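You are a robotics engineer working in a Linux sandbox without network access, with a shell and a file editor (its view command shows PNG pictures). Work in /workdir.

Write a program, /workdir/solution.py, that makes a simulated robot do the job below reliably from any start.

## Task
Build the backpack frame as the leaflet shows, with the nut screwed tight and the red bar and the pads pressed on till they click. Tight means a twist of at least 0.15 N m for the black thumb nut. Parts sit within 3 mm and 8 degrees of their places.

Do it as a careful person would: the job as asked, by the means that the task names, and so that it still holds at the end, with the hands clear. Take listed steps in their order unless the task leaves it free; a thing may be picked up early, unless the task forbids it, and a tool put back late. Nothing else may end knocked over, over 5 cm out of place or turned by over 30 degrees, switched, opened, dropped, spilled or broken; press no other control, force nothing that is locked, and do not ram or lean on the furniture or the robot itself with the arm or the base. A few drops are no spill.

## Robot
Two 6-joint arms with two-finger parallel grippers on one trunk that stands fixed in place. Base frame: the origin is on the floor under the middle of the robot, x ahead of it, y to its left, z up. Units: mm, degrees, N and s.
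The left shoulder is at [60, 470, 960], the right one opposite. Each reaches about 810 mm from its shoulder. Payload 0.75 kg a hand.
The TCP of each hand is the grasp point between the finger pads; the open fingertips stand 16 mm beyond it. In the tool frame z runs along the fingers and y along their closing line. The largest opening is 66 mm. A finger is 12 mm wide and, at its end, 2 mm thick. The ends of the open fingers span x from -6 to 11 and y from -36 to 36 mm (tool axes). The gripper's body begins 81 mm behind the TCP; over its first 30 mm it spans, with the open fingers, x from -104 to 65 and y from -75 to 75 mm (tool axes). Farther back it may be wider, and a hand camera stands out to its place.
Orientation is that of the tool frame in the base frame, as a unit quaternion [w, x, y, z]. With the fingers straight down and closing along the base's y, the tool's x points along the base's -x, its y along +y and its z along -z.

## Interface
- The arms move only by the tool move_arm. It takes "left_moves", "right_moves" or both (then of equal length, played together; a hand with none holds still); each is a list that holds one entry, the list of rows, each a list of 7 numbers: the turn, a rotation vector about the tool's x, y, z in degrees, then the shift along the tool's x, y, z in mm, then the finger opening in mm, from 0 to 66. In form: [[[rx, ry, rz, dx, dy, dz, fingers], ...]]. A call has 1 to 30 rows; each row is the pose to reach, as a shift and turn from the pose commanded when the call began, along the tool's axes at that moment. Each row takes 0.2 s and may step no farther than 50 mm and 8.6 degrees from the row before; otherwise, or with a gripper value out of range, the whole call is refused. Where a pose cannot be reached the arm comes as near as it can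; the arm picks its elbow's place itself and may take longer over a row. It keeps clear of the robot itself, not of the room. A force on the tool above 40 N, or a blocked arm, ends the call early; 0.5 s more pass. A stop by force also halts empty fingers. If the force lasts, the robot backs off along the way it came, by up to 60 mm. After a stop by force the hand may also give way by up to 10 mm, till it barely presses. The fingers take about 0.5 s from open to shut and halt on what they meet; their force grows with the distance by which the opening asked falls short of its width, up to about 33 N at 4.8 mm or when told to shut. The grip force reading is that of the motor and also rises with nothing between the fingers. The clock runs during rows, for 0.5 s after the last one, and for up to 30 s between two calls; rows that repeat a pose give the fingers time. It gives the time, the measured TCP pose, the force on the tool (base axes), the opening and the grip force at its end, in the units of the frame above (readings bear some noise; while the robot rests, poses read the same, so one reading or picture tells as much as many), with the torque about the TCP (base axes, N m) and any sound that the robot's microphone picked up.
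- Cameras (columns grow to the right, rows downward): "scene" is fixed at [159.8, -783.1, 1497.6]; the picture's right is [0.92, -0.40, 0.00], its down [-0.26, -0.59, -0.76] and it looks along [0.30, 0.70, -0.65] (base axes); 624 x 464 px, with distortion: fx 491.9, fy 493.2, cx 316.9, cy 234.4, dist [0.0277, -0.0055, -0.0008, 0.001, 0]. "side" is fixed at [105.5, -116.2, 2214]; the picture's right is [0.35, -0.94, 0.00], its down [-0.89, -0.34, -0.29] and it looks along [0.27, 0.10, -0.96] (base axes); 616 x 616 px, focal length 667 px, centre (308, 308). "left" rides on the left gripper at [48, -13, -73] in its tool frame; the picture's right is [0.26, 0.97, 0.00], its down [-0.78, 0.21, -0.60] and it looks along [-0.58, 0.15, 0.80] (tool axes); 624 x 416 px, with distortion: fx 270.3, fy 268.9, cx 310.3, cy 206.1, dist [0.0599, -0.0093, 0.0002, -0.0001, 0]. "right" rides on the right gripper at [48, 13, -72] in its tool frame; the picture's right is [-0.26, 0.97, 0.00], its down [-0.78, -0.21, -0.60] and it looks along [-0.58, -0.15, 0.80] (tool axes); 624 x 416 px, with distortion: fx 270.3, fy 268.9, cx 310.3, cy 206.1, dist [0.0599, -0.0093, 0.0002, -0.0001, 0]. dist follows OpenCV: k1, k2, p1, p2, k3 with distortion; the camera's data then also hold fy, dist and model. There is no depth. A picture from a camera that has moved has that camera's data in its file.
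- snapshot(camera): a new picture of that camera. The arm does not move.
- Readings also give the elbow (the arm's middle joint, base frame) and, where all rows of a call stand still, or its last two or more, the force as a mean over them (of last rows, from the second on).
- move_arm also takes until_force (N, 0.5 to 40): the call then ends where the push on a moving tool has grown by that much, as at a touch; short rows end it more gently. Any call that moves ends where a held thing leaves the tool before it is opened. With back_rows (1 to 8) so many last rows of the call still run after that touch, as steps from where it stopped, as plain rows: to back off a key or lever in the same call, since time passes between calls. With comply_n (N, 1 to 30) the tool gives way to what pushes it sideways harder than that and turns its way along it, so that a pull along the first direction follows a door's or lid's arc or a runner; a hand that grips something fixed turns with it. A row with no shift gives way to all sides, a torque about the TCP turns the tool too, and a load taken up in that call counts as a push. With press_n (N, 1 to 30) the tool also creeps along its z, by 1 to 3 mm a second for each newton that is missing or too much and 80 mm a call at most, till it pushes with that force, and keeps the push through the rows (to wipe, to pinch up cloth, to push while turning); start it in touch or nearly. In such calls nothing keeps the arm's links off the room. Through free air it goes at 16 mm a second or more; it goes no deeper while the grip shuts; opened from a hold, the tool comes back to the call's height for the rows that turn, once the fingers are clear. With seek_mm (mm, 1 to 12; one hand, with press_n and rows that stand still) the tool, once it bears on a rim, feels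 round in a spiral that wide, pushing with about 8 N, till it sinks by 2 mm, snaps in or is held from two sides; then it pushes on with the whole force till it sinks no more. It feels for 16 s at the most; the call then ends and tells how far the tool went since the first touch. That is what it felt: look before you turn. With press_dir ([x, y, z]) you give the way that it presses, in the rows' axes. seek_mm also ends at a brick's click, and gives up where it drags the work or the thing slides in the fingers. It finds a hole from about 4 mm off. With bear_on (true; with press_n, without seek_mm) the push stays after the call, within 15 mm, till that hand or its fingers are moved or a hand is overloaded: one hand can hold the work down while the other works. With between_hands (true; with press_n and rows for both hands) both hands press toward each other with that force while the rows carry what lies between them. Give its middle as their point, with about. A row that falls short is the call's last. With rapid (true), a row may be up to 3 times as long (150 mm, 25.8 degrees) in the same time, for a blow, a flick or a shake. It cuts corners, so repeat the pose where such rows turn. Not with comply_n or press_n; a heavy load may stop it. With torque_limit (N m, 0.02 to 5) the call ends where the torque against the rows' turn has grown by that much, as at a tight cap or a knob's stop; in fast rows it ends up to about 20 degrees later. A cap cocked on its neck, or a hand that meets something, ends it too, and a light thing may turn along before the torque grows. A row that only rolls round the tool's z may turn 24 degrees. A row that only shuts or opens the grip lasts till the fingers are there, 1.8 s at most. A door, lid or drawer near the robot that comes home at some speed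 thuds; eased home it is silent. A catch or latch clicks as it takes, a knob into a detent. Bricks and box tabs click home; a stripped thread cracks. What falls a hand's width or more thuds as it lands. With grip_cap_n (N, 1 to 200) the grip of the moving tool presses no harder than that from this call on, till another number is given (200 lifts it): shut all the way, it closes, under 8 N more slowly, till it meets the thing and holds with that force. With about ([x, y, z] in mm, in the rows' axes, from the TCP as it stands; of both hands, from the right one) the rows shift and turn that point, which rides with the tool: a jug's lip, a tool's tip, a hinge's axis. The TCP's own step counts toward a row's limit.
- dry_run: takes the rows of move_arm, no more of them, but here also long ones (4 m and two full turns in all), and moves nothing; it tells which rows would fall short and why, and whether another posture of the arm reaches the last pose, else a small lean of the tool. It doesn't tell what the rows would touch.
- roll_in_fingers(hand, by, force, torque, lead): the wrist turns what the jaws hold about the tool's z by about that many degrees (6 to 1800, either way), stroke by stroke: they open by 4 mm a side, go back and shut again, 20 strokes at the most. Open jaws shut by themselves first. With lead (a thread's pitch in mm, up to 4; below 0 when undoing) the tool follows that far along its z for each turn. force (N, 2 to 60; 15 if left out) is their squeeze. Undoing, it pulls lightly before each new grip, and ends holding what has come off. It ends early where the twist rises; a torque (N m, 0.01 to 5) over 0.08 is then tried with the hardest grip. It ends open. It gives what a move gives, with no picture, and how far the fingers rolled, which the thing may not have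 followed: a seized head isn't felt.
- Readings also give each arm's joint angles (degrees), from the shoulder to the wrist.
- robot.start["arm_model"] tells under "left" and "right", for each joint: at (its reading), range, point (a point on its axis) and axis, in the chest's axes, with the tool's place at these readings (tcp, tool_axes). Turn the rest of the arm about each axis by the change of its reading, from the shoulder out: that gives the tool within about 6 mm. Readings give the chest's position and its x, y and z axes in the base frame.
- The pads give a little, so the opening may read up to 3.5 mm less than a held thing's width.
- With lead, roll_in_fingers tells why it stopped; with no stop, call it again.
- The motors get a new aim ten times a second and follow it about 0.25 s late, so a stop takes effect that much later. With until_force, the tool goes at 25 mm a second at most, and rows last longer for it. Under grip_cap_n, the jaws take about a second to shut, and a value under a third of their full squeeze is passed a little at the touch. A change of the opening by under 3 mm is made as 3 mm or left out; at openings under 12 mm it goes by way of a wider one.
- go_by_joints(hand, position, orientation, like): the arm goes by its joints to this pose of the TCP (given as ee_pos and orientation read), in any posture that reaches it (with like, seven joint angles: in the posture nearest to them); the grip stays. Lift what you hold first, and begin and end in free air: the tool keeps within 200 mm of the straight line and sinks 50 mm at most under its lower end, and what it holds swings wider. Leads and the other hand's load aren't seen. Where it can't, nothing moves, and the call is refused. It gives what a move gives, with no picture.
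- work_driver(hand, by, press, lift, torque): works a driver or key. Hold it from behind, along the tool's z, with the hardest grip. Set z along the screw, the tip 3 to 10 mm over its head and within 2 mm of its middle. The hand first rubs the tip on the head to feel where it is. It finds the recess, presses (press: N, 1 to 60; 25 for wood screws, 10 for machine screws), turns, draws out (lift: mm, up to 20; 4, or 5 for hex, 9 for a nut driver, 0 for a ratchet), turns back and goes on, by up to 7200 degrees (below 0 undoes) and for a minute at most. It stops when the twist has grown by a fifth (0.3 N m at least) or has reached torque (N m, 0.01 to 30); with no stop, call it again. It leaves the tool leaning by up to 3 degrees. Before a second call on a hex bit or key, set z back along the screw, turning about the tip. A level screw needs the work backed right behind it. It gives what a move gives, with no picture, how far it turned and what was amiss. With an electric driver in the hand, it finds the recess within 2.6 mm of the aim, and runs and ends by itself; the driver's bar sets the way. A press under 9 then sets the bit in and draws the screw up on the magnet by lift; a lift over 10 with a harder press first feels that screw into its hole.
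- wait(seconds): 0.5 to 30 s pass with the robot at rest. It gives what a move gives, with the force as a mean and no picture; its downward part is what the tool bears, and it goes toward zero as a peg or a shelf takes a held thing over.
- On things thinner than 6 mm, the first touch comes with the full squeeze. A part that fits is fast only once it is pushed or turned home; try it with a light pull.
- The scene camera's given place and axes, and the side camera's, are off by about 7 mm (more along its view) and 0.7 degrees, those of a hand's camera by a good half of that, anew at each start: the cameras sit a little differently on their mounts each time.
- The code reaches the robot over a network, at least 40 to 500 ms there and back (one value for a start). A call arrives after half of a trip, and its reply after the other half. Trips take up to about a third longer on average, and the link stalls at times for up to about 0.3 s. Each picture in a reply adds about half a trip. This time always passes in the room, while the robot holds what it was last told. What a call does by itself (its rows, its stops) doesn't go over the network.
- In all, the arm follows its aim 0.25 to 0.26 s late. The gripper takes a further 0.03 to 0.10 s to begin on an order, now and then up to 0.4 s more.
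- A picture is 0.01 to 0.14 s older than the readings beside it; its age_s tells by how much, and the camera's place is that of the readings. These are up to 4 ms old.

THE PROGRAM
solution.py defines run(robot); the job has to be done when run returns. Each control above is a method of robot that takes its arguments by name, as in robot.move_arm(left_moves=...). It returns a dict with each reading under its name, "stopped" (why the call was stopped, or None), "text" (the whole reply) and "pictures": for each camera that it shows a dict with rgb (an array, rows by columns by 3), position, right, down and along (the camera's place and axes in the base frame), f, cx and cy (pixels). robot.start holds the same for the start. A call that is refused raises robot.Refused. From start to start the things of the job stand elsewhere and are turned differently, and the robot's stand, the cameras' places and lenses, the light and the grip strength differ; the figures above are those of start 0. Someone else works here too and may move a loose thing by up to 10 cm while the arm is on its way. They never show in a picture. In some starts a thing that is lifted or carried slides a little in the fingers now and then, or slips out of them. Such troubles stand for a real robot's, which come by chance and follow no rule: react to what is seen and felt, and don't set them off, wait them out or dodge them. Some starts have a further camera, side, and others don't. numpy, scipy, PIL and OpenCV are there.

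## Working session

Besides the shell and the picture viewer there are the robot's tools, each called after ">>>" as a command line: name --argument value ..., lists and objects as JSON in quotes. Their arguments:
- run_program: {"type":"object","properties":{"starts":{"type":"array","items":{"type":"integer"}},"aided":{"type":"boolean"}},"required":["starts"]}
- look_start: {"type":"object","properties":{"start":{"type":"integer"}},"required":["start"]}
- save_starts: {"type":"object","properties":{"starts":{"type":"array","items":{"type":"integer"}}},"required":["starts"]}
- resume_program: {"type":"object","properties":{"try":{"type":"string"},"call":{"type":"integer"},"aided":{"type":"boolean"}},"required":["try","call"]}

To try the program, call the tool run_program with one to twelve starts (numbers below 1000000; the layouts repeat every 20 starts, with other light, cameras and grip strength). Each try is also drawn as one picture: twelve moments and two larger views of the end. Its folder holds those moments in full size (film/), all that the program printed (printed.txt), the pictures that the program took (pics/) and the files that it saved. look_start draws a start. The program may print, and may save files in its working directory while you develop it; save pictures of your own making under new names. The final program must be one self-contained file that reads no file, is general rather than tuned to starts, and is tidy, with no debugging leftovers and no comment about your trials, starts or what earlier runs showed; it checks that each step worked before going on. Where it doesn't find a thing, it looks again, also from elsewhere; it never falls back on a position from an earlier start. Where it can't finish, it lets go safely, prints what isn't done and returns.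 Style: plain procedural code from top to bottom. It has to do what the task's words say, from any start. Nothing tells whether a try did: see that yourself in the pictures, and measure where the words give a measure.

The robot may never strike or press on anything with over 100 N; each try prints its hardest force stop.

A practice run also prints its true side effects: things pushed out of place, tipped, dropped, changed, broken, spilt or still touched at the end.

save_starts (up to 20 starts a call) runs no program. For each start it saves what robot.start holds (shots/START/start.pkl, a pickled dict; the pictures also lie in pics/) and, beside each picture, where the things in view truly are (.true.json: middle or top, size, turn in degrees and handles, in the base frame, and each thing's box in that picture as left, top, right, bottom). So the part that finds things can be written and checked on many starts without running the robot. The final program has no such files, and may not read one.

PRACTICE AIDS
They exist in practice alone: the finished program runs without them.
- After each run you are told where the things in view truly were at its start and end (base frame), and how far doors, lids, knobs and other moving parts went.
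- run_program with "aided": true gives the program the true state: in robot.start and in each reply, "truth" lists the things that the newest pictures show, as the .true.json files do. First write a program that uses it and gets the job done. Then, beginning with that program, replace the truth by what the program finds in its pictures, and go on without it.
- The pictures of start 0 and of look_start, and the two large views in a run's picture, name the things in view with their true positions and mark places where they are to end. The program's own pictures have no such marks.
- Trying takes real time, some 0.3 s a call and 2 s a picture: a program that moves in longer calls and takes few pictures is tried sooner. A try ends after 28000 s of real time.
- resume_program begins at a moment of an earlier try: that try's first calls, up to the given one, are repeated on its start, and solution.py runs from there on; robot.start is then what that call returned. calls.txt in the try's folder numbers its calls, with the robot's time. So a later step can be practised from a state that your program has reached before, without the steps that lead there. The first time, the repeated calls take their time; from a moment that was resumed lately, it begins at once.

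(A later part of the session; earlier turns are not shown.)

```bash
cd /workdir && wc -l src/* && cat src/10_geometry.py src/20_arms.py src/30_shapes.py
```

```text
  104 src/10_geometry.py
  239 src/20_arms.py
  114 src/30_shapes.py
  183 src/40_vision.py
  122 src/45_maps.py
  173 src/50_looking.py
  155 src/60_survey.py
   89 src/65_planning.py
  220 src/70_grasping.py
  390 src/80_steps.py
   85 src/90_run.py
 1874 total
"""Builds the backpack frame: two stays, the red bar, the hip plate, the nut and three pads.

The hand cameras find every part by fitting its outline.  The frame sheet doubles as the
target on which both arms are calibrated, and it is slid to wherever the arm at work reaches it.
Units are mm, degrees and N; poses are 4 x 4 matrices.
"""
import cv2
import numpy as np
from scipy.sparse import coo_matrix, csgraph
from scipy.spatial import ConvexHull
from scipy.spatial.transform import Rotation

UP = np.array([0.0, 0.0, 1.0])
FINGERS_DOWN = np.diag([-1.0, 1.0, -1.0])
HANDS = ("left", "right")


class Trouble(Exception):
    """The job cannot be finished."""


class Mishap(Exception):
    """A step went wrong and is worth another try."""


class Awkward(Mishap):
    """A part has to be laid down and taken anew."""


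# ---------------------------------------------------------------- poses

def turn(v):
    return cv2.Rodrigues(np.radians(np.asarray(v, float)))[0]


def turn_of(R):
    return Rotation.from_matrix(R).as_rotvec(degrees=True)


def pose(p=(0, 0, 0), R=None):
    T = np.eye(4)
    T[:3, 3] = p
    if R is not None:
        T[:3, :3] = R
    return T


def flat(x, y, z, yaw):
    return pose((x, y, z), turn((0, 0, yaw)))


def inv(T):
    return pose(-T[:3, :3].T @ T[:3, 3], T[:3, :3].T)


def apply(T, P):
    return np.asarray(P, float) @ T[:3, :3].T + T[:3, 3]


def twist(x):
    return pose(x[:3], turn(x[3:]))


def untwist(T):
    return np.r_[T[:3, 3], turn_of(T[:3, :3])]


def raised(T, height):
    return pose(height * UP) @ T


def wrap(angle, period=360):
    return (angle + period / 2) % period - period / 2


def heading(v):
    return np.degrees(np.arctan2(v[1], v[0]))


def yaw_of(T):
    return heading(T[:3, 0])


def tilt_of(T):
    return np.degrees(np.arccos(np.clip(T[2, 2], -1, 1)))


def levelled(T):
    return flat(*T[:3, 3], yaw_of(T))


def hand_pose(p, yaw, lean=0.0, toward=None):
    """Fingers down at p, the camera looking toward yaw, the fingers swung out by lean."""
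    a = np.radians(yaw if toward is None else toward)
    return pose(p, turn(lean * np.array([np.sin(a), -np.cos(a), 0])) @ turn((0, 0, yaw)) @ FINGERS_DOWN)


def lean_and_yaw(T):
    """A hand's orientation as a level rotation vector after a turn about the vertical."""
    axis = np.cross(-UP, T[:3, 2])
    size = np.linalg.norm(axis)
    lean = axis / max(size, 1e-9) * np.degrees(np.arctan2(size, -T[2, 2]))
    return lean, heading((turn(-lean) @ T[:3, :3] @ FINGERS_DOWN)[:, 0])


# ---------------------------------------------------------------- the arms' model

UPPER_ARM, FOREARM, HAND_LENGTH = 305.9, 300.0, 200.0
SHOULDER_END = 80.3      # the upper arm's farthest swing from the vertical
JOINT_GIVE = np.array([0.145, 0.145, 0.14, 0.6, 0.6, 0.6])     # degrees per N m
ARM = {}                 # per hand: what was commanded, what is read, the camera's mount, the load
WORLD = {}               # the calibration and where the things are

# The calibration vector holds, for each arm, the joints' offsets and sag, the shift and tilt of
# its foot and the error of its camera's mount; then the sheet's x, y, z and yaw.
ARM_SPREAD = np.r_[1.5, 1, 1, 2.5, 2, 2.5, 0, .05, .12, .5, .5, 0, 4, 3, 2, .3, .4, 0, .3, .3, .3, .25, .25, .2]
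SHEET_AT = slice(48, 52)


def arm_slice(hand):
    return slice(0, 24) if hand == "left" else slice(24, 48)


def links(hand, q):
    """Points and axes of the six joints, and the tool's pose, for the joint angles q."""
    shoulder = ARM[hand]["shoulder"]
    waist = turn((0, 0, q[0]))
    elbow = shoulder + UPPER_ARM * (waist @ turn((0, q[1], 0)))[:, 2]
    forearm = waist @ turn((0, q[1] + q[2], 0))
    wrist = elbow + FOREARM * forearm[:, 2]
    rolled = forearm @ turn((0, 0, q[3]))
    R = rolled @ turn((0, q[4], 0)) @ turn((0, 0, q[5]))
    points = np.array([shoulder, shoulder, elbow, wrist, wrist, wrist])
    axes = np.array([UP, waist[:, 1], waist[:, 1], forearm[:, 2], rolled[:, 1], R[:, 2]])
    return points, axes, pose(wrist + HAND_LENGTH * R[:, 2], R)


def forward(hand, q):
    return links(hand, q)[2]


def joints(hand, T):
    """Joint angles for a tool pose; out of reach, those of the stretched arm."""
    w = T[:3, 3] - HAND_LENGTH * T[:3, 2] - ARM[hand]["shoulder"]
    c = np.clip((w @ w - UPPER_ARM ** 2 - FOREARM ** 2) / (2 * UPPER_ARM * FOREARM), -1, 1)
    bend = np.degrees(np.arccos(c))
    swing = heading((w[2], np.hypot(w[0], w[1]))) - heading((UPPER_ARM + FOREARM * c, FOREARM * np.sqrt(1 - c * c)))
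    M = (turn((0, 0, heading(w))) @ turn((0, swing + bend, 0))).T @ T[:3, :3]
    return np.array([heading(w), swing, bend, heading(M[:, 2]), np.degrees(np.arccos(np.clip(M[2, 2], -1, 1))),
                     heading((-M[2, 0], M[2, 1]))])


def weight_torques(hand, q):
    points, axes, T = links(hand, q)
    masses = (((points[1] + points[2]) / 2, 0.8), ((points[2] + points[3]) / 2, 0.8), (apply(T, (-5, 0, -130)), 0.9))
    moments = np.array([[(c[1] * m, -c[0] * m, m) for c, m in masses[first:]] + [(0, 0, 0)] * first
                        for first in (0, 0, 1, 2, 2, 2)]).sum(1)
    about = moments[:, :2] - moments[:, 2:] * np.c_[points[:, 1], -points[:, 0]]
    return -0.00981 * (about * axes[:, :2]).sum(1)


def true_pose(hand, q, calibration=None):
    """Where the tool truly is when its joints read q."""
    c = (WORLD["x"] if calibration is None else calibration)[arm_slice(hand)]
    foot = pose(ARM[hand]["shoulder"])
    return foot @ twist(c[12:18]) @ inv(foot) @ forward(hand, q + c[:6] + c[6:12] * weight_torques(hand, q))


def joints_for(hand, T):
    """What the joints read when the tool truly is at T."""
    c = WORLD["x"][arm_slice(hand)]
    foot = pose(ARM[hand]["shoulder"])
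    q = joints(hand, foot @ inv(twist(c[12:18])) @ inv(foot) @ T) - c[:6]
    q -= c[6:12] * weight_torques(hand, q)
    q[5] = wrap(q[5])
    return q


def mount(hand, calibration=None):
    c = (WORLD["x"] if calibration is None else calibration)[arm_slice(hand)]
    return twist(c[18:]) @ ARM[hand]["mount"]


def tool(hand):
    return true_pose(hand, ARM[hand]["read"])


def sheet_pose(calibration=None):
    return flat(*(WORLD["x"] if calibration is None else calibration)[SHEET_AT])


def slack(hand, T):
    """Degrees that the tightest joint has to spare at T; below zero the pose is not to be used."""
    q = joints_for(hand, T)
    return min(SHOULDER_END - 2 - q[1], (q[2] - 14) / 2, (150 - q[2]) / 2, (q[4] - 15) / 2, (120 - q[4]) / 2,
               (168 - abs(q[5])) / 2, (110 - abs(q[3])) / 2)


# ---------------------------------------------------------------- moving

def quaternion_pose(p, q):
    return pose(p, Rotation.from_quat([q[1], q[2], q[3], q[0]]).as_matrix())


def note(reply):
    """Keeps a reply's readings."""
    for hand in HANDS:
        arm = ARM[hand]
        arm["read"] = joints(hand, quaternion_pose(reply[hand + "_ee_pos"], reply[hand + "_orientation"]))
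        arm["width"] = reply[hand + "_gripper_width"]
        arm["torque"] = np.array(reply[hand + "_wrist_torque"])
    WORLD["heard"] += str(reply.get("heard") or "")


def trail(hand, q, way):
    """How far joints that came from the direction way (+1 or -1) rest from their command."""
    load = weight_torques(hand, q)
    sag = np.array([0, 0.14, 0.13, 0.6, 0, 0]) * load
    return sag - way * np.array([0.14, 0.03 + 0.1 * abs(load[1]), 0.42, 0.18, 0.25, 0.2])


def send(robot, hand, commands, opening=None, rest=1):
    """Runs the arm through joint commands."""
    arm = ARM[hand]
    if opening is not None:
        arm["opening"] = float(opening)
    commands = [within_limits(q) for q in list(commands) + [commands[-1]] * rest]
    for first in range(0, len(commands), 30):
        part = commands[first:first + 30]
        start = inv(forward(hand, arm["command"]))
        steps = [untwist(start @ forward(hand, q)) for q in part]
        rows = [[*map(float, s[3:]), *map(float, s[:3]), arm["opening"]] for s in steps]
        reply = robot.move_arm(**{hand + "_moves": [rows]})
        note(reply)
        arm.update(command=part[-1], lost=bool(reply["stopped"]) or "out of reach" in reply["text"])
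        if arm["holds"] and arm["width"] < arm["holds"]["gripped"] - 4:
            raise Mishap(f"the {arm['holds']['name']} slipped out of the fingers")
        if arm["lost"]:
            raise Mishap(f"the {hand} arm stopped short")


def anchor(robot, hand):
    """After a stop, gives the arm an absolute command where it stands, so that its command is known again."""
    arm = ARM[hand]
    if not arm["lost"]:
        return
    q = within_limits(arm["read"] - trail(hand, arm["read"], np.zeros(6)))
    T = forward(hand, q)
    x, y, z, w = Rotation.from_matrix(T[:3, :3]).as_quat()
    try:
        note(robot.go_by_joints(hand=hand, position=T[:3, 3].tolist(), orientation=[w, x, y, z]))
    except robot.Refused:
        q = arm["read"]
    arm.update(command=q, way=np.zeros(6), lost=False)


def within_limits(q):
    return np.clip(q, (-170, -80, 7, -170, 3, -173), (170, SHOULDER_END, 165, 170, 124, 173))


def path(hand, goal, step):
    """Poses on the way to the true pose goal: the wrist goes straight, the yaw the way the joint allows."""
    start, q0, q1 = tool(hand), ARM[hand]["read"], joints_for(hand, goal)
    (lean0, yaw0), (lean1, yaw1) = lean_and_yaw(start), lean_and_yaw(goal)
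    expected = (q1[0] - q0[0]) - (q1[5] - q0[5])
    spin = expected + wrap(yaw1 - yaw0 - expected)
    wrist0, wrist1 = (T[:3, 3] - HAND_LENGTH * T[:3, 2] for T in (start, goal))
    span = max(np.linalg.norm(goal[:3, 3] - start[:3, 3]), np.linalg.norm(wrist1 - wrist0))
    count = int(max(span / step, (abs(spin) + np.linalg.norm(lean1 - lean0)) / min(6, step / 2))) + 1
    out = []
    for t in np.arange(1, count + 1) / count:
        R = turn(lean0 + t * (lean1 - lean0)) @ turn((0, 0, yaw0 + t * spin)) @ FINGERS_DOWN
        p = wrist0 + t * (wrist1 - wrist0) + HAND_LENGTH * R[:, 2]
        p[2] = start[2, 3] + t * (goal[2, 3] - start[2, 3])
        out.append(pose(p, R))
    return out


def follow(robot, hand, poses, opening=None):
    """Leads the tool through these true poses, with each joint's sag and friction allowed for."""
    arm = ARM[hand]
    begin, way = arm["read"], arm["way"]
    extra = (begin - arm["command"] - trail(hand, begin, way)) * np.abs(way)
    extreme, commands = begin, []
    for q in (joints_for(hand, T) for T in poses):
        going = np.abs(q - extreme) > 0.06
        way = np.where(going, np.sign(q - extreme), way)
        extreme = np.where(going, q, extreme)
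        kept = np.clip(extra, -0.8, 0.8) * np.clip(1.2 - np.abs(q - begin) / 12, 0, 1) * (way == arm["way"])
        commands.append(q - trail(hand, q, way) - kept)
    arm["way"] = way
    send(robot, hand, commands, opening)


def move(robot, hand, goal, step=25.0, opening=None):
    anchor(robot, hand)
    follow(robot, hand, path(hand, goal, step), opening)


def miss_of(hand, goal, point=(0, 0, 0), onward=-UP):
    """How far a point of the tool is from where it should be, across and along onward, and the turn in degrees."""
    now = tool(hand)
    d = apply(now, point) - apply(goal, point)
    return np.linalg.norm(np.cross(d, onward)), d @ onward, np.linalg.norm(turn_of(now[:3, :3] @ goal[:3, :3].T))


def settle(robot, hand, goal, side=0.8, point=(0, 0, 0), onward=-UP, opening=None):
    """Runs up to a near goal again and again, every joint from the side it will go on from, till it is met."""
    arm = ARM[hand]
    anchor(robot, hand)
    q, back = joints_for(hand, goal), joints_for(hand, pose(-7 * onward) @ goal)
    if np.abs(back - arm["read"]).max() > 4:
        move(robot, hand, pose(-7 * onward) @ goal, 8, opening)
    way = np.where(q >= back, 1.0, -1.0)
    back -= way * np.array([0.2, 0.2, 0.3, 0.4, 0.4, 0.4])
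    behind = trail(hand, q, way)
    for stroke in range(8):
        send(robot, hand, [back - trail(hand, q, -way)] * 2 + list(np.linspace(back, q, 4) - behind), opening)
        arm["way"] = way
        across, along, angle = miss_of(hand, goal, point, onward)
        if across < side + 0.08 * stroke and abs(along) < 1.2 and angle < 0.8:
            return
        behind += (arm["read"] - q) * (0.8 if stroke == 0 else 0.35)


def go_on(robot, hand, start, goal, step=3.0):
    """Carries a settled command on from start to goal; as no joint turns back, the tool keeps its line."""
    change = joints_for(hand, goal) - joints_for(hand, start)
    count = int(np.linalg.norm((goal - start)[:3, 3]) / step) + 1
    send(robot, hand, ARM[hand]["command"] + np.outer(np.arange(1, count + 1) / count, change))


def bearing_down(hand, force):
    """What to add to the joint commands so that the soft arm presses straight down with this force."""
    points, axes, T = links(hand, ARM[hand]["read"])
    return JOINT_GIVE * (np.cross(axes, T[:3, 3] - points) @ (-force * UP)) / 1000


def set_fingers(robot, hand, opening):
    anchor(robot, hand)
    send(robot, hand, [ARM[hand]["command"]], opening)
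    return ARM[hand]["width"]

# ---------------------------------------------------------------- shapes

def ring(a, b, r, z, at=(0, 0)):
    """Corners of a rounded a x b rectangle at height z."""
    arc = np.radians(np.linspace(0, 90, 7)) if r > 0 else np.zeros(1)
    corners = [np.c_[sx * (a / 2 - r) + r * np.cos(arc + k * np.pi / 2), sy * (b / 2 - r) + r * np.sin(arc + k * np.pi / 2)]
               for k, (sx, sy) in enumerate(((1, 1), (-1, 1), (-1, -1), (1, -1)))]
    return np.c_[np.vstack(corners) + at, np.full(4 * len(arc), z)]


def disc(d, z, at=(0, 0), n=24):
    w = np.arange(n) * 2 * np.pi / n
    return np.c_[at[0] + d / 2 * np.cos(w), at[1] + d / 2 * np.sin(w), np.full(n, z)]


def solid(look, *rings, unseen=None):
    """A convex piece; look names the contrast at its outline, unseen picks edges that show none."""
    V = np.vstack(rings)
    hull = ConvexHull(V)
    faces = hull.equations[:, :3]
    pairs = [(np.delete(tri, k), faces[[i, j]]) for i, (tri, beside) in enumerate(zip(hull.simplices, hull.neighbors))
             for k, j in enumerate(beside) if j > i and faces[i] @ faces[j] < 0.99999]
    ends, normals = np.array([p[0] for p in pairs]), np.array([p[1] for p in pairs])
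    keep = ~unseen(V[ends]) if unseen else np.ones(len(ends), bool)
    return dict(look=look, V=V, ends=ends[keep], normals=normals[keep], planes=np.unique(hull.equations.round(5), axis=0))


def box(look, a, b, low, high, at=(0, 0), r=0, unseen=None):
    return solid(look, ring(a, b, r, low, at), ring(a, b, r, high, at), unseen=unseen)


def mark(look, V):
    """A flat figure on a top face."""
    V = np.asarray(V, float)
    ends = np.c_[np.arange(len(V)), np.roll(np.arange(len(V)), -1)]
    ends = ends[np.linalg.norm(V[ends[:, 1]] - V[ends[:, 0]], axis=1) > 1e-6]
    out = np.cross(V[ends[:, 1]] - V[ends[:, 0]], UP)
    return dict(look=look, V=V, ends=ends, out=out / np.linalg.norm(out, axis=1, keepdims=True))


def sheet_shape():
    """Origin in the middle of the top face, x toward the pegs."""
    def sill(E):
        return (np.abs(E[:, :, 2]).max(1) < 0.01) & (np.abs(E[:, 0, 0] - E[:, 1, 0]) < 0.01)

    shape = [mark("light", ring(300, 180, 22, 0)), box("dark", 7.6, 29.9, 0, 6.9, (-18, 0)),
             solid("dark", disc(32, 0, (-82, 0)), disc(32, 13.1, (-82, 0))),
             solid(None, disc(17, 13, (-82, 0), 8), disc(9, 28, (-82, 0), 8))]
    for s in (-1, 1):
        peg = (122, 28 * s)
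        shape += [box("dark", 28.9, 19.3, 0, 15, (-126.6, 62 * s), unseen=sill),
                  box("dark", 21.8, 19.3, 0, 15, (11, 62 * s), unseen=sill), box("dark", 29.9, 7.6, 0, 6.9, (62, 27 * s)),
                  solid("dark", disc(6.9, 0, peg, 12), disc(6.9, 9.6, peg, 12), disc(4.8, 11, peg, 12))]
    return shape


def finger(opening, side, back):
    """Corners of one finger from its tip to the tool's z = back."""
    tip = np.array([[-1.67, 0, 15.7], [8.28, 0, 15.7], [8.28, 1.78, 15.7], [-1.67, 1.78, 15.7]])
    far = np.array([[-14.21, 3.42, -20], [15.52, 3.42, -20], [15.52, 17.19, -20], [-14.21, 17.19, -20]])
    return (np.vstack([tip, tip + (15.7 - back) / 35.7 * (far - tip)]) + (0, opening / 2, 0)) * (1, side, 1)


def knuckle(opening, side):
    a = np.radians(np.arange(-30, 121, 15))
    x, z = np.r_[13.5 + 15 * np.cos(a), 22.5, -15, -15], np.r_[-52.5 + 15 * np.sin(a), -75, -75, -52.5]
    return np.vstack([np.c_[x, np.full(len(x), side * (opening / 2 + y)), z] for y in (14, 26)])


def stay_shape():
    rings = [disc(d, x, (0, 5), 16)[:, [2, 0, 1]] for d, x in ((6.8, -125), (9.55, -121.8), (9.55, 121.8), (6.8, 125))]
    return [solid("copper", *rings)]


def bar_shape():
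    """The arrow points along -y."""
    top = np.vstack([ring(155.8, 33.9, 0, 16)[:2], ring(155.8, 33.9, 4.5, 16)[14:]])
    return [mark("red", top), mark("white", [(0, -10.6, 16), (15.9, 9.9, 16), (-15.9, 9.9, 16)]), box(None, 154, 32, 0, 15.9)]


def plate_shape():
    slots = [mark("hole", ring(6.25, 26, 0, 5, (x, 0))) for x in (-66, 66)]
    return [box("teal", 169.3, 47.5, 0, 5, r=18), mark("hole", ring(15.3, 15.3, 0, 5))] + slots


def nut_shape():
    return [solid("black", disc(25.1, 0.3), disc(25.1, 10.7), disc(23, 11.7)), mark("dark", disc(8.5, 11.7, n=12))]


def pad_shape(a, b, height, r, edge):
    levels = ((1.9, 0), (0, 2.8), (0, height - edge), (0.3 * edge, height - 0.3 * edge), (edge, height))
    return [solid("foam", *[ring(a - 2 * inset, b - 2 * inset, r - inset, z) for inset, z in levels])]


# Each kind of part has its origin in the middle of its underside and x along its length.
# lies: the usual height of the underside; tips: how far above the underside the fingertips take it.
KINDS = {
    "stay": dict(shape=stay_shape(), size=(250, 10, 10), corner=0, colour="copper", count=2, hand="right", lies=756, tips=1.5),
    "bar": dict(shape=bar_shape(), size=(156, 34, 16), corner=2, colour="red", count=1, hand="left", lies=747, tips=5),
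    "plate": dict(shape=plate_shape(), size=(170, 48, 5), corner=18, colour="teal", count=1, hand="left", lies=755, tips=-3),
    "lumbar pad": dict(shape=pad_shape(73.8, 46.0, 21.6, 10.0, 3.4), size=(74, 46, 22), corner=10, colour="dark", count=1,
                       hand="left", lies=747, tips=6),
    "shoulder pad": dict(shape=pad_shape(65.3, 31.3, 17.4, 9.5, 2.3), size=(66, 32, 18), corner=10, colour="dark", count=2,
                         hand="left", lies=747, tips=5),
    "nut": dict(shape=nut_shape(), size=(25, 25, 12), corner=12.5, colour="dark", count=1, hand="left", lies=746, tips=3.5),
}
# The turn of a round part about its own axis cannot be seen.
UNSEEN_TURN = {"stay": 3, "nut": 5}
# The bar may lie either way round, and the nut may lean steeply on the edge of its board.
POSTURES = {"bar": [(0, 0, 0, 0, 0, yaw) for yaw in (0, 180)],
            "nut": [(-y / 9, x / 9, 0, x, y, 0) for x, y in ((0, 0), (28, 0), (-28, 0), (0, 28), (0, -28))]}
SHEET = dict(shape=sheet_shape(), size=(300, 180, 3), corner=22, colour="sheet", lies=740)
```

```bash
cd /workdir && cat src/40_vision.py src/45_maps.py
```

```text
# ---------------------------------------------------------------- fitting outlines in pictures

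# Mixes of red, green and blue that are higher inside a piece than around it.
CONTRAST = dict(dark=[(-.33, -.33, -.33)], light=[(1, 0, 0)], white=[(0, 1, 0)], red=[(1, -1.3, 0)], teal=[(-1.1, 0, 1)],
                hole=[(1, -.5, -.5), (0, -.5, -.5)], copper=[(1, 0, -1.4)], foam=[(0, -.6, .3), (1.6, -2.4, .8), (-1.1, 0, 1.1)],
                black=[(0, -1, 0), (1, -1, 0), (-.7, 0, .7)])
CONTRAST["near foam"] = CONTRAST["foam"] + [(-.6, -.6, -.6), (.6, .6, .6)]     # close up, the fuzzy rim may be the lighter side


def project(view, P):
    x, y = P[..., 0] / P[..., 2], P[..., 1] / P[..., 2]
    k1, k2, p1, p2, k3 = view["dist"]
    r = np.minimum(x * x + y * y, 3.0)
    g = 1 + r * (k1 + r * (k2 + r * k3))
    return np.stack([view["f"] * (x * g + 2 * p1 * x * y + p2 * (r + 2 * x * x)) + view["cx"],
                     view["fy"] * (y * g + p1 * (r + 2 * y * y) + 2 * p2 * x * y) + view["cy"]], -1)


def in_sight(view, C):
    """Pixels of the camera-frame points C, and which of them are in the picture and clear of the fingers."""
    uv = project(view, np.maximum(C, (-np.inf, -np.inf, 1)))
    height, width = view["hidden"].shape
    u, v = np.clip(uv[..., 0] + 0.5, 0, width - 1).astype(int), np.clip(uv[..., 1] + 0.5, 0, height - 1).astype(int)
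    return uv, (C[..., 2] > 20) & ~view["hidden"][v, u], (v, u)


def hidden_by_fingers(view, camera_on_tool, opening):
    mask = np.zeros(view["rgb"].shape[:2], np.uint8)
    t = np.linspace(0, 1, 12)[:, None, None, None]
    for V in [finger(opening, s, -72) for s in (-1, 1)] + [knuckle(opening, s) for s in (-1, 1)]:
        C = apply(inv(camera_on_tool), (V[:, None] * t + V[None] * (1 - t)).reshape(-1, 3))
        cv2.fillConvexPoly(mask, cv2.convexHull(project(view, C[C[:, 2] > 3]).round().astype(np.int32)), 1)
    return cv2.dilate(mask, cv2.getStructuringElement(cv2.MORPH_ELLIPSE, (9, 9))) > 0


def view_of(picture, gains=(1, 1, 1)):
    view = dict(picture, dist=np.array(picture.get("dist", np.zeros(5)), float), fy=picture.get("fy", picture["f"]))
    axes = np.array([picture["right"], picture["down"], picture["along"]]).T
    view["told"] = pose(picture["position"], Rotation.from_matrix(axes).as_matrix())
    colour = picture["rgb"].astype(np.float32) * np.float32(gains)
    view["colour"] = colour / np.float32(np.percentile(colour[::4, ::4].mean(2), 90))
    view["hidden"] = np.pad(np.zeros(np.subtract(colour.shape[:2], 8), bool), 4, constant_values=True)
    return view


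def entry(piece, eye, P):
    """Where the rays from eye to P (at 1) enter a convex piece; inf where they miss it."""
    a = piece["planes"][:, :3] @ eye + piece["planes"][:, 3]
    b = (P - eye) @ piece["planes"][:, :3].T
    t = -a / np.where(b == 0, 1e-12, b)
    first, last = np.where(b < 0, t, 0).max(1), np.where(b >= 0, t, np.inf).min(1)
    return np.where(first < last, first, np.inf)


def outline(view, shape, T, others=(), gap=5.0):
    """Samples of the visible outline of a shape at T; others are (shape, pose) that may hide it. Camera frame."""
    eye, rows = inv(T)[:3, 3], []
    for k, piece in enumerate(shape):
        E = piece["V"][piece["ends"]]
        if "planes" in piece:
            facing = ((eye - E[:, 0])[:, None] * piece["normals"]).sum(2)
            edges, out = np.flatnonzero(facing[:, 0] * facing[:, 1] < 0), piece["normals"].sum(1)
        else:
            edges, out = np.flatnonzero(eye[2] > E[:, 0, 2]), piece["out"]
        if piece["look"] is None or not len(edges):
            continue
        E, C = E[edges], apply(T, E[edges])
        z = np.maximum(C[..., 2], 25)
        length = np.minimum(np.linalg.norm(C[:, 0, :2] / z[:, :1] - C[:, 1, :2] / z[:, 1:], axis=1) * view["f"], 900)
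        n = np.maximum(np.round(length / gap), 1).astype(int)
        i = np.repeat(np.arange(len(E)), n)
        t = (np.arange(len(i)) - (np.cumsum(n) - n)[i] + 0.5) / n[i]
        t = t * z[i, 0] / (t * z[i, 0] + (1 - t) * z[i, 1])
        d = E[i, 1] - E[i, 0]
        rows.append(np.c_[E[i, 0] + t[:, None] * d, d, out[edges][i], np.minimum(length / n / gap, 1)[i], np.full(len(i), k), edges[i], t])
    S = np.vstack(rows)
    S = S[in_sight(view, apply(T, S[:, :3]))[1]]
    P, d, owner = S[:, :3], S[:, 3:6] / np.linalg.norm(S[:, 3:6], axis=1, keepdims=True), S[:, 10].astype(int)
    C, looks = apply(T, P), np.array([str(piece["look"]) for piece in shape])[owner]
    aside = np.cross(d, P - eye)
    aside *= np.sign((aside * S[:, 6:9]).sum(1, keepdims=True)) / (np.linalg.norm(aside, axis=1, keepdims=True) + 1e-9)
    aside *= C[:, 2:] * 2.5 / view["f"]
    clear = np.ones(len(S), bool)
    for k, piece in enumerate(shape):
        if "planes" in piece:
            t = entry(piece, eye, P + aside)
            clear &= (owner == k) | ~((t < 0.98) | np.isfinite(t) & (looks == piece["look"]))
    for other, where in others:
        X = inv(where) @ T
        for piece in other:
            if "planes" in piece:
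                t = entry(piece, apply(X, eye), apply(X, np.vstack([P + aside, P - aside]))).reshape(2, -1).min(0)
                clear &= ~((t < 1) | np.isfinite(t) & (looks == piece["look"]))
    uv = project(view, C)
    normal = (project(view, apply(T, P + 0.1 * d)) - uv)[:, ::-1] * (1, -1)
    normal /= np.linalg.norm(normal, axis=1, keepdims=True) + 1e-12
    normal *= np.sign((normal * (project(view, apply(T, P + aside)) - uv)).sum(1, keepdims=True))
    return dict(P=P[clear], uv=uv[clear], normal=normal[clear], weight=S[clear, 9], look=looks[clear], owner=owner[clear], edge=S[clear, 11].astype(int), t=S[clear, 12])


def slopes(view, o, reach):
    """The fall of contrast along each sample's normal, in half pixels up to reach either way."""
    s = np.arange(-reach - 2, reach + 2.01, 0.5)
    along = o["normal"][:, ::-1] * (-1, 1)
    uv = o["uv"][:, None] + s[:, None] * o["normal"][:, None]
    colour = sum(cv2.remap(view["colour"], np.float32(uv + k * along[:, None]), None, cv2.INTER_LINEAR,
                           borderMode=cv2.BORDER_REPLICATE) for k in (-1, 0, 1))
    fall = (colour[:, :-4] + colour[:, 1:-3] - colour[:, 3:-1] - colour[:, 4:]) / 6
    g = np.zeros(fall.shape[:2], np.float32)
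    for look in set(o["look"]):
        g[o["look"] == look] = (fall[o["look"] == look] @ np.transpose(CONTRAST[look])).max(2)
    return s[2:-2], g


def find_edges(view, o, reach):
    """Each sample's distance to the nearest good edge, in pixels, and how clear that edge is."""
    s, g = slopes(view, o, reach)
    peak = np.zeros_like(g)
    peak[:, 1:-1] = np.where((g[:, 1:-1] >= g[:, :-2]) & (g[:, 1:-1] > g[:, 2:]), g[:, 1:-1], 0)
    k = np.clip(np.argmax(np.sqrt(np.maximum(peak, 0)) * np.exp(-0.5 * (s / reach) ** 2), 1), 1, len(s) - 2)
    i = np.arange(len(k))
    a, b, c = g[i, k - 1], g[i, k], g[i, k + 1]
    return s[k] + 0.25 * np.clip((a - c) / np.minimum(a - 2 * b + c, -1e-9), -1, 1), np.clip((peak[i, k] - 0.02) / 0.06, 0, 1)


def jacobian(view, o, T, x):
    """Pixels along the normals per unit of the twist x, for a shape at T @ twist(x)."""
    base = project(view, apply(T @ twist(x), o["P"]))
    return np.array([((project(view, apply(T @ twist(x + d), o["P"])) - base) * o["normal"]).sum(1)
                     for d in 0.01 * np.eye(6)]).T / 0.01


def rough_twists(view, shape, T, spread, others, keep):
    """The most promising twists, found by trying many against blurred edges."""
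    o = outline(view, shape, T, others, gap=7)
    if len(o["P"]) < 8:
        return []
    J, root, rng = jacobian(view, o, T, np.zeros(6)), np.linalg.cholesky(spread), np.random.default_rng(0)
    J = J @ root
    s, g = slopes(view, o, int(np.clip(2.5 * np.linalg.norm(J, axis=1).max(), 6, 70)))
    X = rng.normal(size=(1500, 6))
    for blur, scatter in ((5, 0.35), (3, 0.15), (2, 0.07), (1, 0)):
        soft = cv2.GaussianBlur(cv2.dilate(np.clip(g, 0, 0.2), np.ones((1, 2 * blur + 1))), (0, 1), blur * 1.5)
        k = np.clip(np.round((X @ J.T - s[0]) * 2).astype(int), 0, len(s) - 1)
        best = X[np.argsort(0.001 * (X ** 2).sum(1) - soft[np.arange(len(g)), k] @ o["weight"] / o["weight"].sum())[:25]]
        X = np.repeat(best, 60, 0) + rng.normal(size=X.shape) * scatter * rng.random((len(X), 1))
    return list(best[:keep] @ root.T)


def refine(view, shape, T, spread, others, x):
    prior = np.linalg.inv(spread)
    for reach in (8, 5, 3, 2, 2):
        o = outline(view, shape, T @ twist(x), others)
        if len(o["P"]) < 8:
            return None
        (off, clear), J, step = find_edges(view, o, reach), jacobian(view, o, T, x), np.zeros(6)
        for scale in (reach, reach / 2, reach / 3, reach / 3):
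            w = clear * o["weight"] / (1 + ((off - J @ step) / scale) ** 2) ** 2 / (reach / 2) ** 2
            information = J.T @ (w[:, None] * J) + prior
            step = np.linalg.solve(information, J.T @ (w * off) - prior @ x)
        x = x + step
    met = (np.abs(off - J @ step) < 1.0) * clear * o["weight"]
    return dict(T=T @ twist(x), x=x, met=met.sum(), share=met.sum() / o["weight"].sum(), surprise=x @ prior @ x, o=o, r=off - J @ step, q=clear,
                spread=np.linalg.inv(information))


def fit(view, shape, T, spread, others=(), tries=2):
    """The shape's pose in the camera frame near T, given the covariance spread of its twist; None if out of sight."""
    starts = [np.zeros(6)] + rough_twists(view, shape, T, spread, others, tries)
    found = [f for f in (refine(view, shape, T, spread, others, x) for x in starts) if f]
    return max(found, key=lambda f: f["met"] * f["share"] - 0.3 * f["surprise"], default=None)


def spread_of(*deviations):
    return np.diag(np.square(deviations, dtype=float))


def carried(spread, T):
    """The covariance of a twist in one frame, seen as a twist of the frame T within it."""
    A = np.array([untwist(inv(T) @ twist(d) @ T) for d in 0.001 * np.eye(6)]).T / 0.001
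    return A @ spread @ A.T


# ---------------------------------------------------------------- the table seen from above

CELL, MAP_CORNER, MAP_SIZE = 2.0, np.array([200.0, -760.0]), (350, 760)
MAP_XY = np.stack(np.meshgrid(*map(np.arange, MAP_SIZE), indexing="ij"), -1) * CELL + MAP_CORNER
TABLE, BOARD = 740.0, 8.0    # the height of the mat, and the thickness of the boards on it
MAT_HUE = (-0.37, -0.18)     # log(red / green) and log(blue / green) where the sheet is grey


def hues(colour):
    light = np.log(cv2.GaussianBlur(colour, (0, 0), 0.8) + 0.01)
    return light[..., 0] - light[..., 1], light[..., 2] - light[..., 1]


def white_balance(view):
    a, b = hues(view["colour"])
    mat = (np.abs(a - MAT_HUE[0]) < 0.2) & (np.abs(b - MAT_HUE[1]) < 0.15) & (view["colour"].mean(2) > 0.25)
    if mat.sum() < 2000:
        return np.ones(3)
    return np.exp([MAT_HUE[0] - np.median(a[mat]), 0, MAT_HUE[1] - np.median(b[mat])])


def classes(view):
    """For each colour, a picture that is 1 where it shows."""
    if "classes" not in view:
        a, b = hues(view["colour"])
        mat = (a > -0.6) & (a < -0.16) & (b > -0.35) & (b < -0.04)
        wood = (a > 0.08) & (a < 0.34) & (b > -0.46) & (b < -0.15)
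        light = view["colour"].mean(2)
        ground = light[(mat | wood) & ~view["hidden"]]
        light = light / (np.percentile(ground, 65) if len(ground) > 3000 else 0.6)
        grey = np.hypot(a - 0.01, b - 0.02) < 0.15
        copper = cv2.morphologyEx(np.uint8((a > 0.1) & (a < 0.75) & (b < -0.5)), cv2.MORPH_CLOSE, np.ones((7, 7)))
        view["classes"] = dict(mat=mat, wood=wood & (light > 0.5), ground=mat | wood, sheet=grey & (light > 1.05), copper=copper, red=(a > 0.6) & (b > -0.25),
                               teal=(a < -0.6) & (b > -0.12), dark=grey & (light < 1.4) | (light < 0.33) & (np.abs(a) < 0.5) & ~mat)
    return view["classes"]


def from_above(view, colour, z):
    """The maps of where a view shows the level z, and of where it shows that colour there."""
    T = np.float32(inv(camera(view)) @ pose((0, 0, z)))
    _, seen, pixels = in_sight(view, np.float32(MAP_XY) @ T[:3, :2].T + T[:3, 3])
    return np.uint8([seen, seen & classes(view)[colour][pixels]])


def agreed(views, colour, levels, share, unseen):
    """The map of where more than that share of the views show a colour; unseen stands where none shows anything."""
    seen, shown = sum(from_above(view, colour, z) for view in views for z in levels)
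    return np.where(seen > 0, shown > share * seen, unseen)


def footprint(kind, T, grow=0.0):
    a, b, _ = kind["size"]
    return apply(T, ring(a + 2 * grow, b + 2 * grow, max(kind["corner"] + grow, 0), 0))[:, :2]


def painted(outlines):
    """A map that is set inside the convex outlines."""
    image = np.zeros(MAP_SIZE, np.uint8)
    for points in outlines:
        cells = np.round((np.asarray(points)[:, :2] - MAP_CORNER) / CELL)[:, ::-1].astype(np.int32)
        cv2.fillConvexPoly(image, cv2.convexHull(cells), 1)
    return image > 0


def at_cells(image, xy):
    cells = np.clip(np.round((xy - MAP_CORNER) / CELL).astype(int), 0, np.subtract(MAP_SIZE, 1))
    return image[cells[..., 0], cells[..., 1]]


def likely_places(views, kind, taken, count):
    """Flat poses at which a kind's footprint best matches its colour, away from the outlines taken."""
    a, b, height = kind["size"]
    levels = [kind["lies"] + height * share for share in ((0.3, 0.7) if height > 10 else (0.8,))]
    shown = np.float32(np.where(painted(taken), 0, agreed(views, kind["colour"], levels, 0.7, 0.3)))
    bare = np.maximum(agreed(views, "ground", levels, 0.3, 0.5), painted([] if kind is SHEET else [footprint(SHEET, sheet_pose())]))
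    crowded = np.float32(np.maximum(shown, 0.7 - 0.7 * bare))
    reach = int(np.hypot(a, b) / 2 / CELL) + 8
    x, y = np.mgrid[-reach:reach + 1, -reach:reach + 1] * CELL
    best, best_yaw = np.full(MAP_SIZE, -1.0), np.zeros(MAP_SIZE)
    for yaw in np.arange(0, 180, 180 if a == b else np.clip(np.degrees(0.5 * b / a), 2, 8)):
        c, s, r = np.cos(np.radians(yaw)), np.sin(np.radians(yaw)), kind["corner"]
        out = np.hypot(np.maximum(np.abs(c * x + s * y) - a / 2 + r, 0), np.maximum(np.abs(c * y - s * x) - b / 2 + r, 0)) - r
        inside, around = out <= 0, (out > 3) & (out < 11)
        score = cv2.filter2D(shown, -1, np.float32(inside / inside.sum())) - cv2.filter2D(crowded, -1, np.float32(around / around.sum()))
        best, best_yaw = np.maximum(score, best), np.where(score > best, yaw, best_yaw)
    best[np.linalg.norm(MAP_XY - ARM[views[0]["hand"]]["shoulder"][:2], axis=2) > 800] = -1
    places = []
    while len(places) < count and best.max() > 0.3:
        cell = np.unravel_index(best.argmax(), MAP_SIZE)
        places.append(flat(*MAP_XY[cell], kind["lies"], best_yaw[cell]))
        best[painted([footprint(kind, places[-1], min(8, 0.3 * b))])] = -1
    return places


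def smoothed(image, operation, size):
    return cv2.morphologyEx(np.uint8(image), operation, cv2.getStructuringElement(cv2.MORPH_ELLIPSE, (size, size))) > 0


def patches(image, least):
    """The points of each connected patch of at least that area."""
    count, labels = cv2.connectedComponents(np.uint8(image))
    return [MAP_XY[labels == k] for k in range(1, count) if (labels == k).sum() * CELL ** 2 >= least]


def room_in(image):
    """For each cell, how far it is to the nearest set one."""
    return CELL * cv2.distanceTransform(np.uint8(~image), cv2.DIST_L2, 5)


def map_table(views):
    """Maps the mat, the boards on it, and whatever else a sliding sheet would hit."""
    green = agreed(views, "mat", [TABLE], 0.3, 0.5)
    mat = painted([np.vstack(patches(smoothed(green == 1, cv2.MORPH_OPEN, 7), 4000))])
    wood = smoothed(agreed(views, "wood", [TABLE + BOARD], 0.5, 0), cv2.MORPH_OPEN, 5) & (room_in(~mat) > 16)
    boards = painted([cv2.boxPoints(cv2.minAreaRect(np.float32(points))) for points in patches(smoothed(wood, cv2.MORPH_CLOSE, 31), 8000)])
    movable = painted([footprint(SHEET, sheet_pose(), 12)] + [footprint(part, part["pose"], 14) for part in WORLD["parts"]])
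    behind = MAP_XY[..., 0] > sheet_pose()[0, 3]
    other = smoothed(np.where(behind, green < 1, (green == 0) & (room_in(~mat) > 8)) & ~movable, cv2.MORPH_OPEN, 9)
    WORLD.update({"mat": mat, "by boards": room_in(boards) < 6, "fixed": boards | other,
                  "room aloft": room_in(other & mat & (room_in(boards) > 25))})
```

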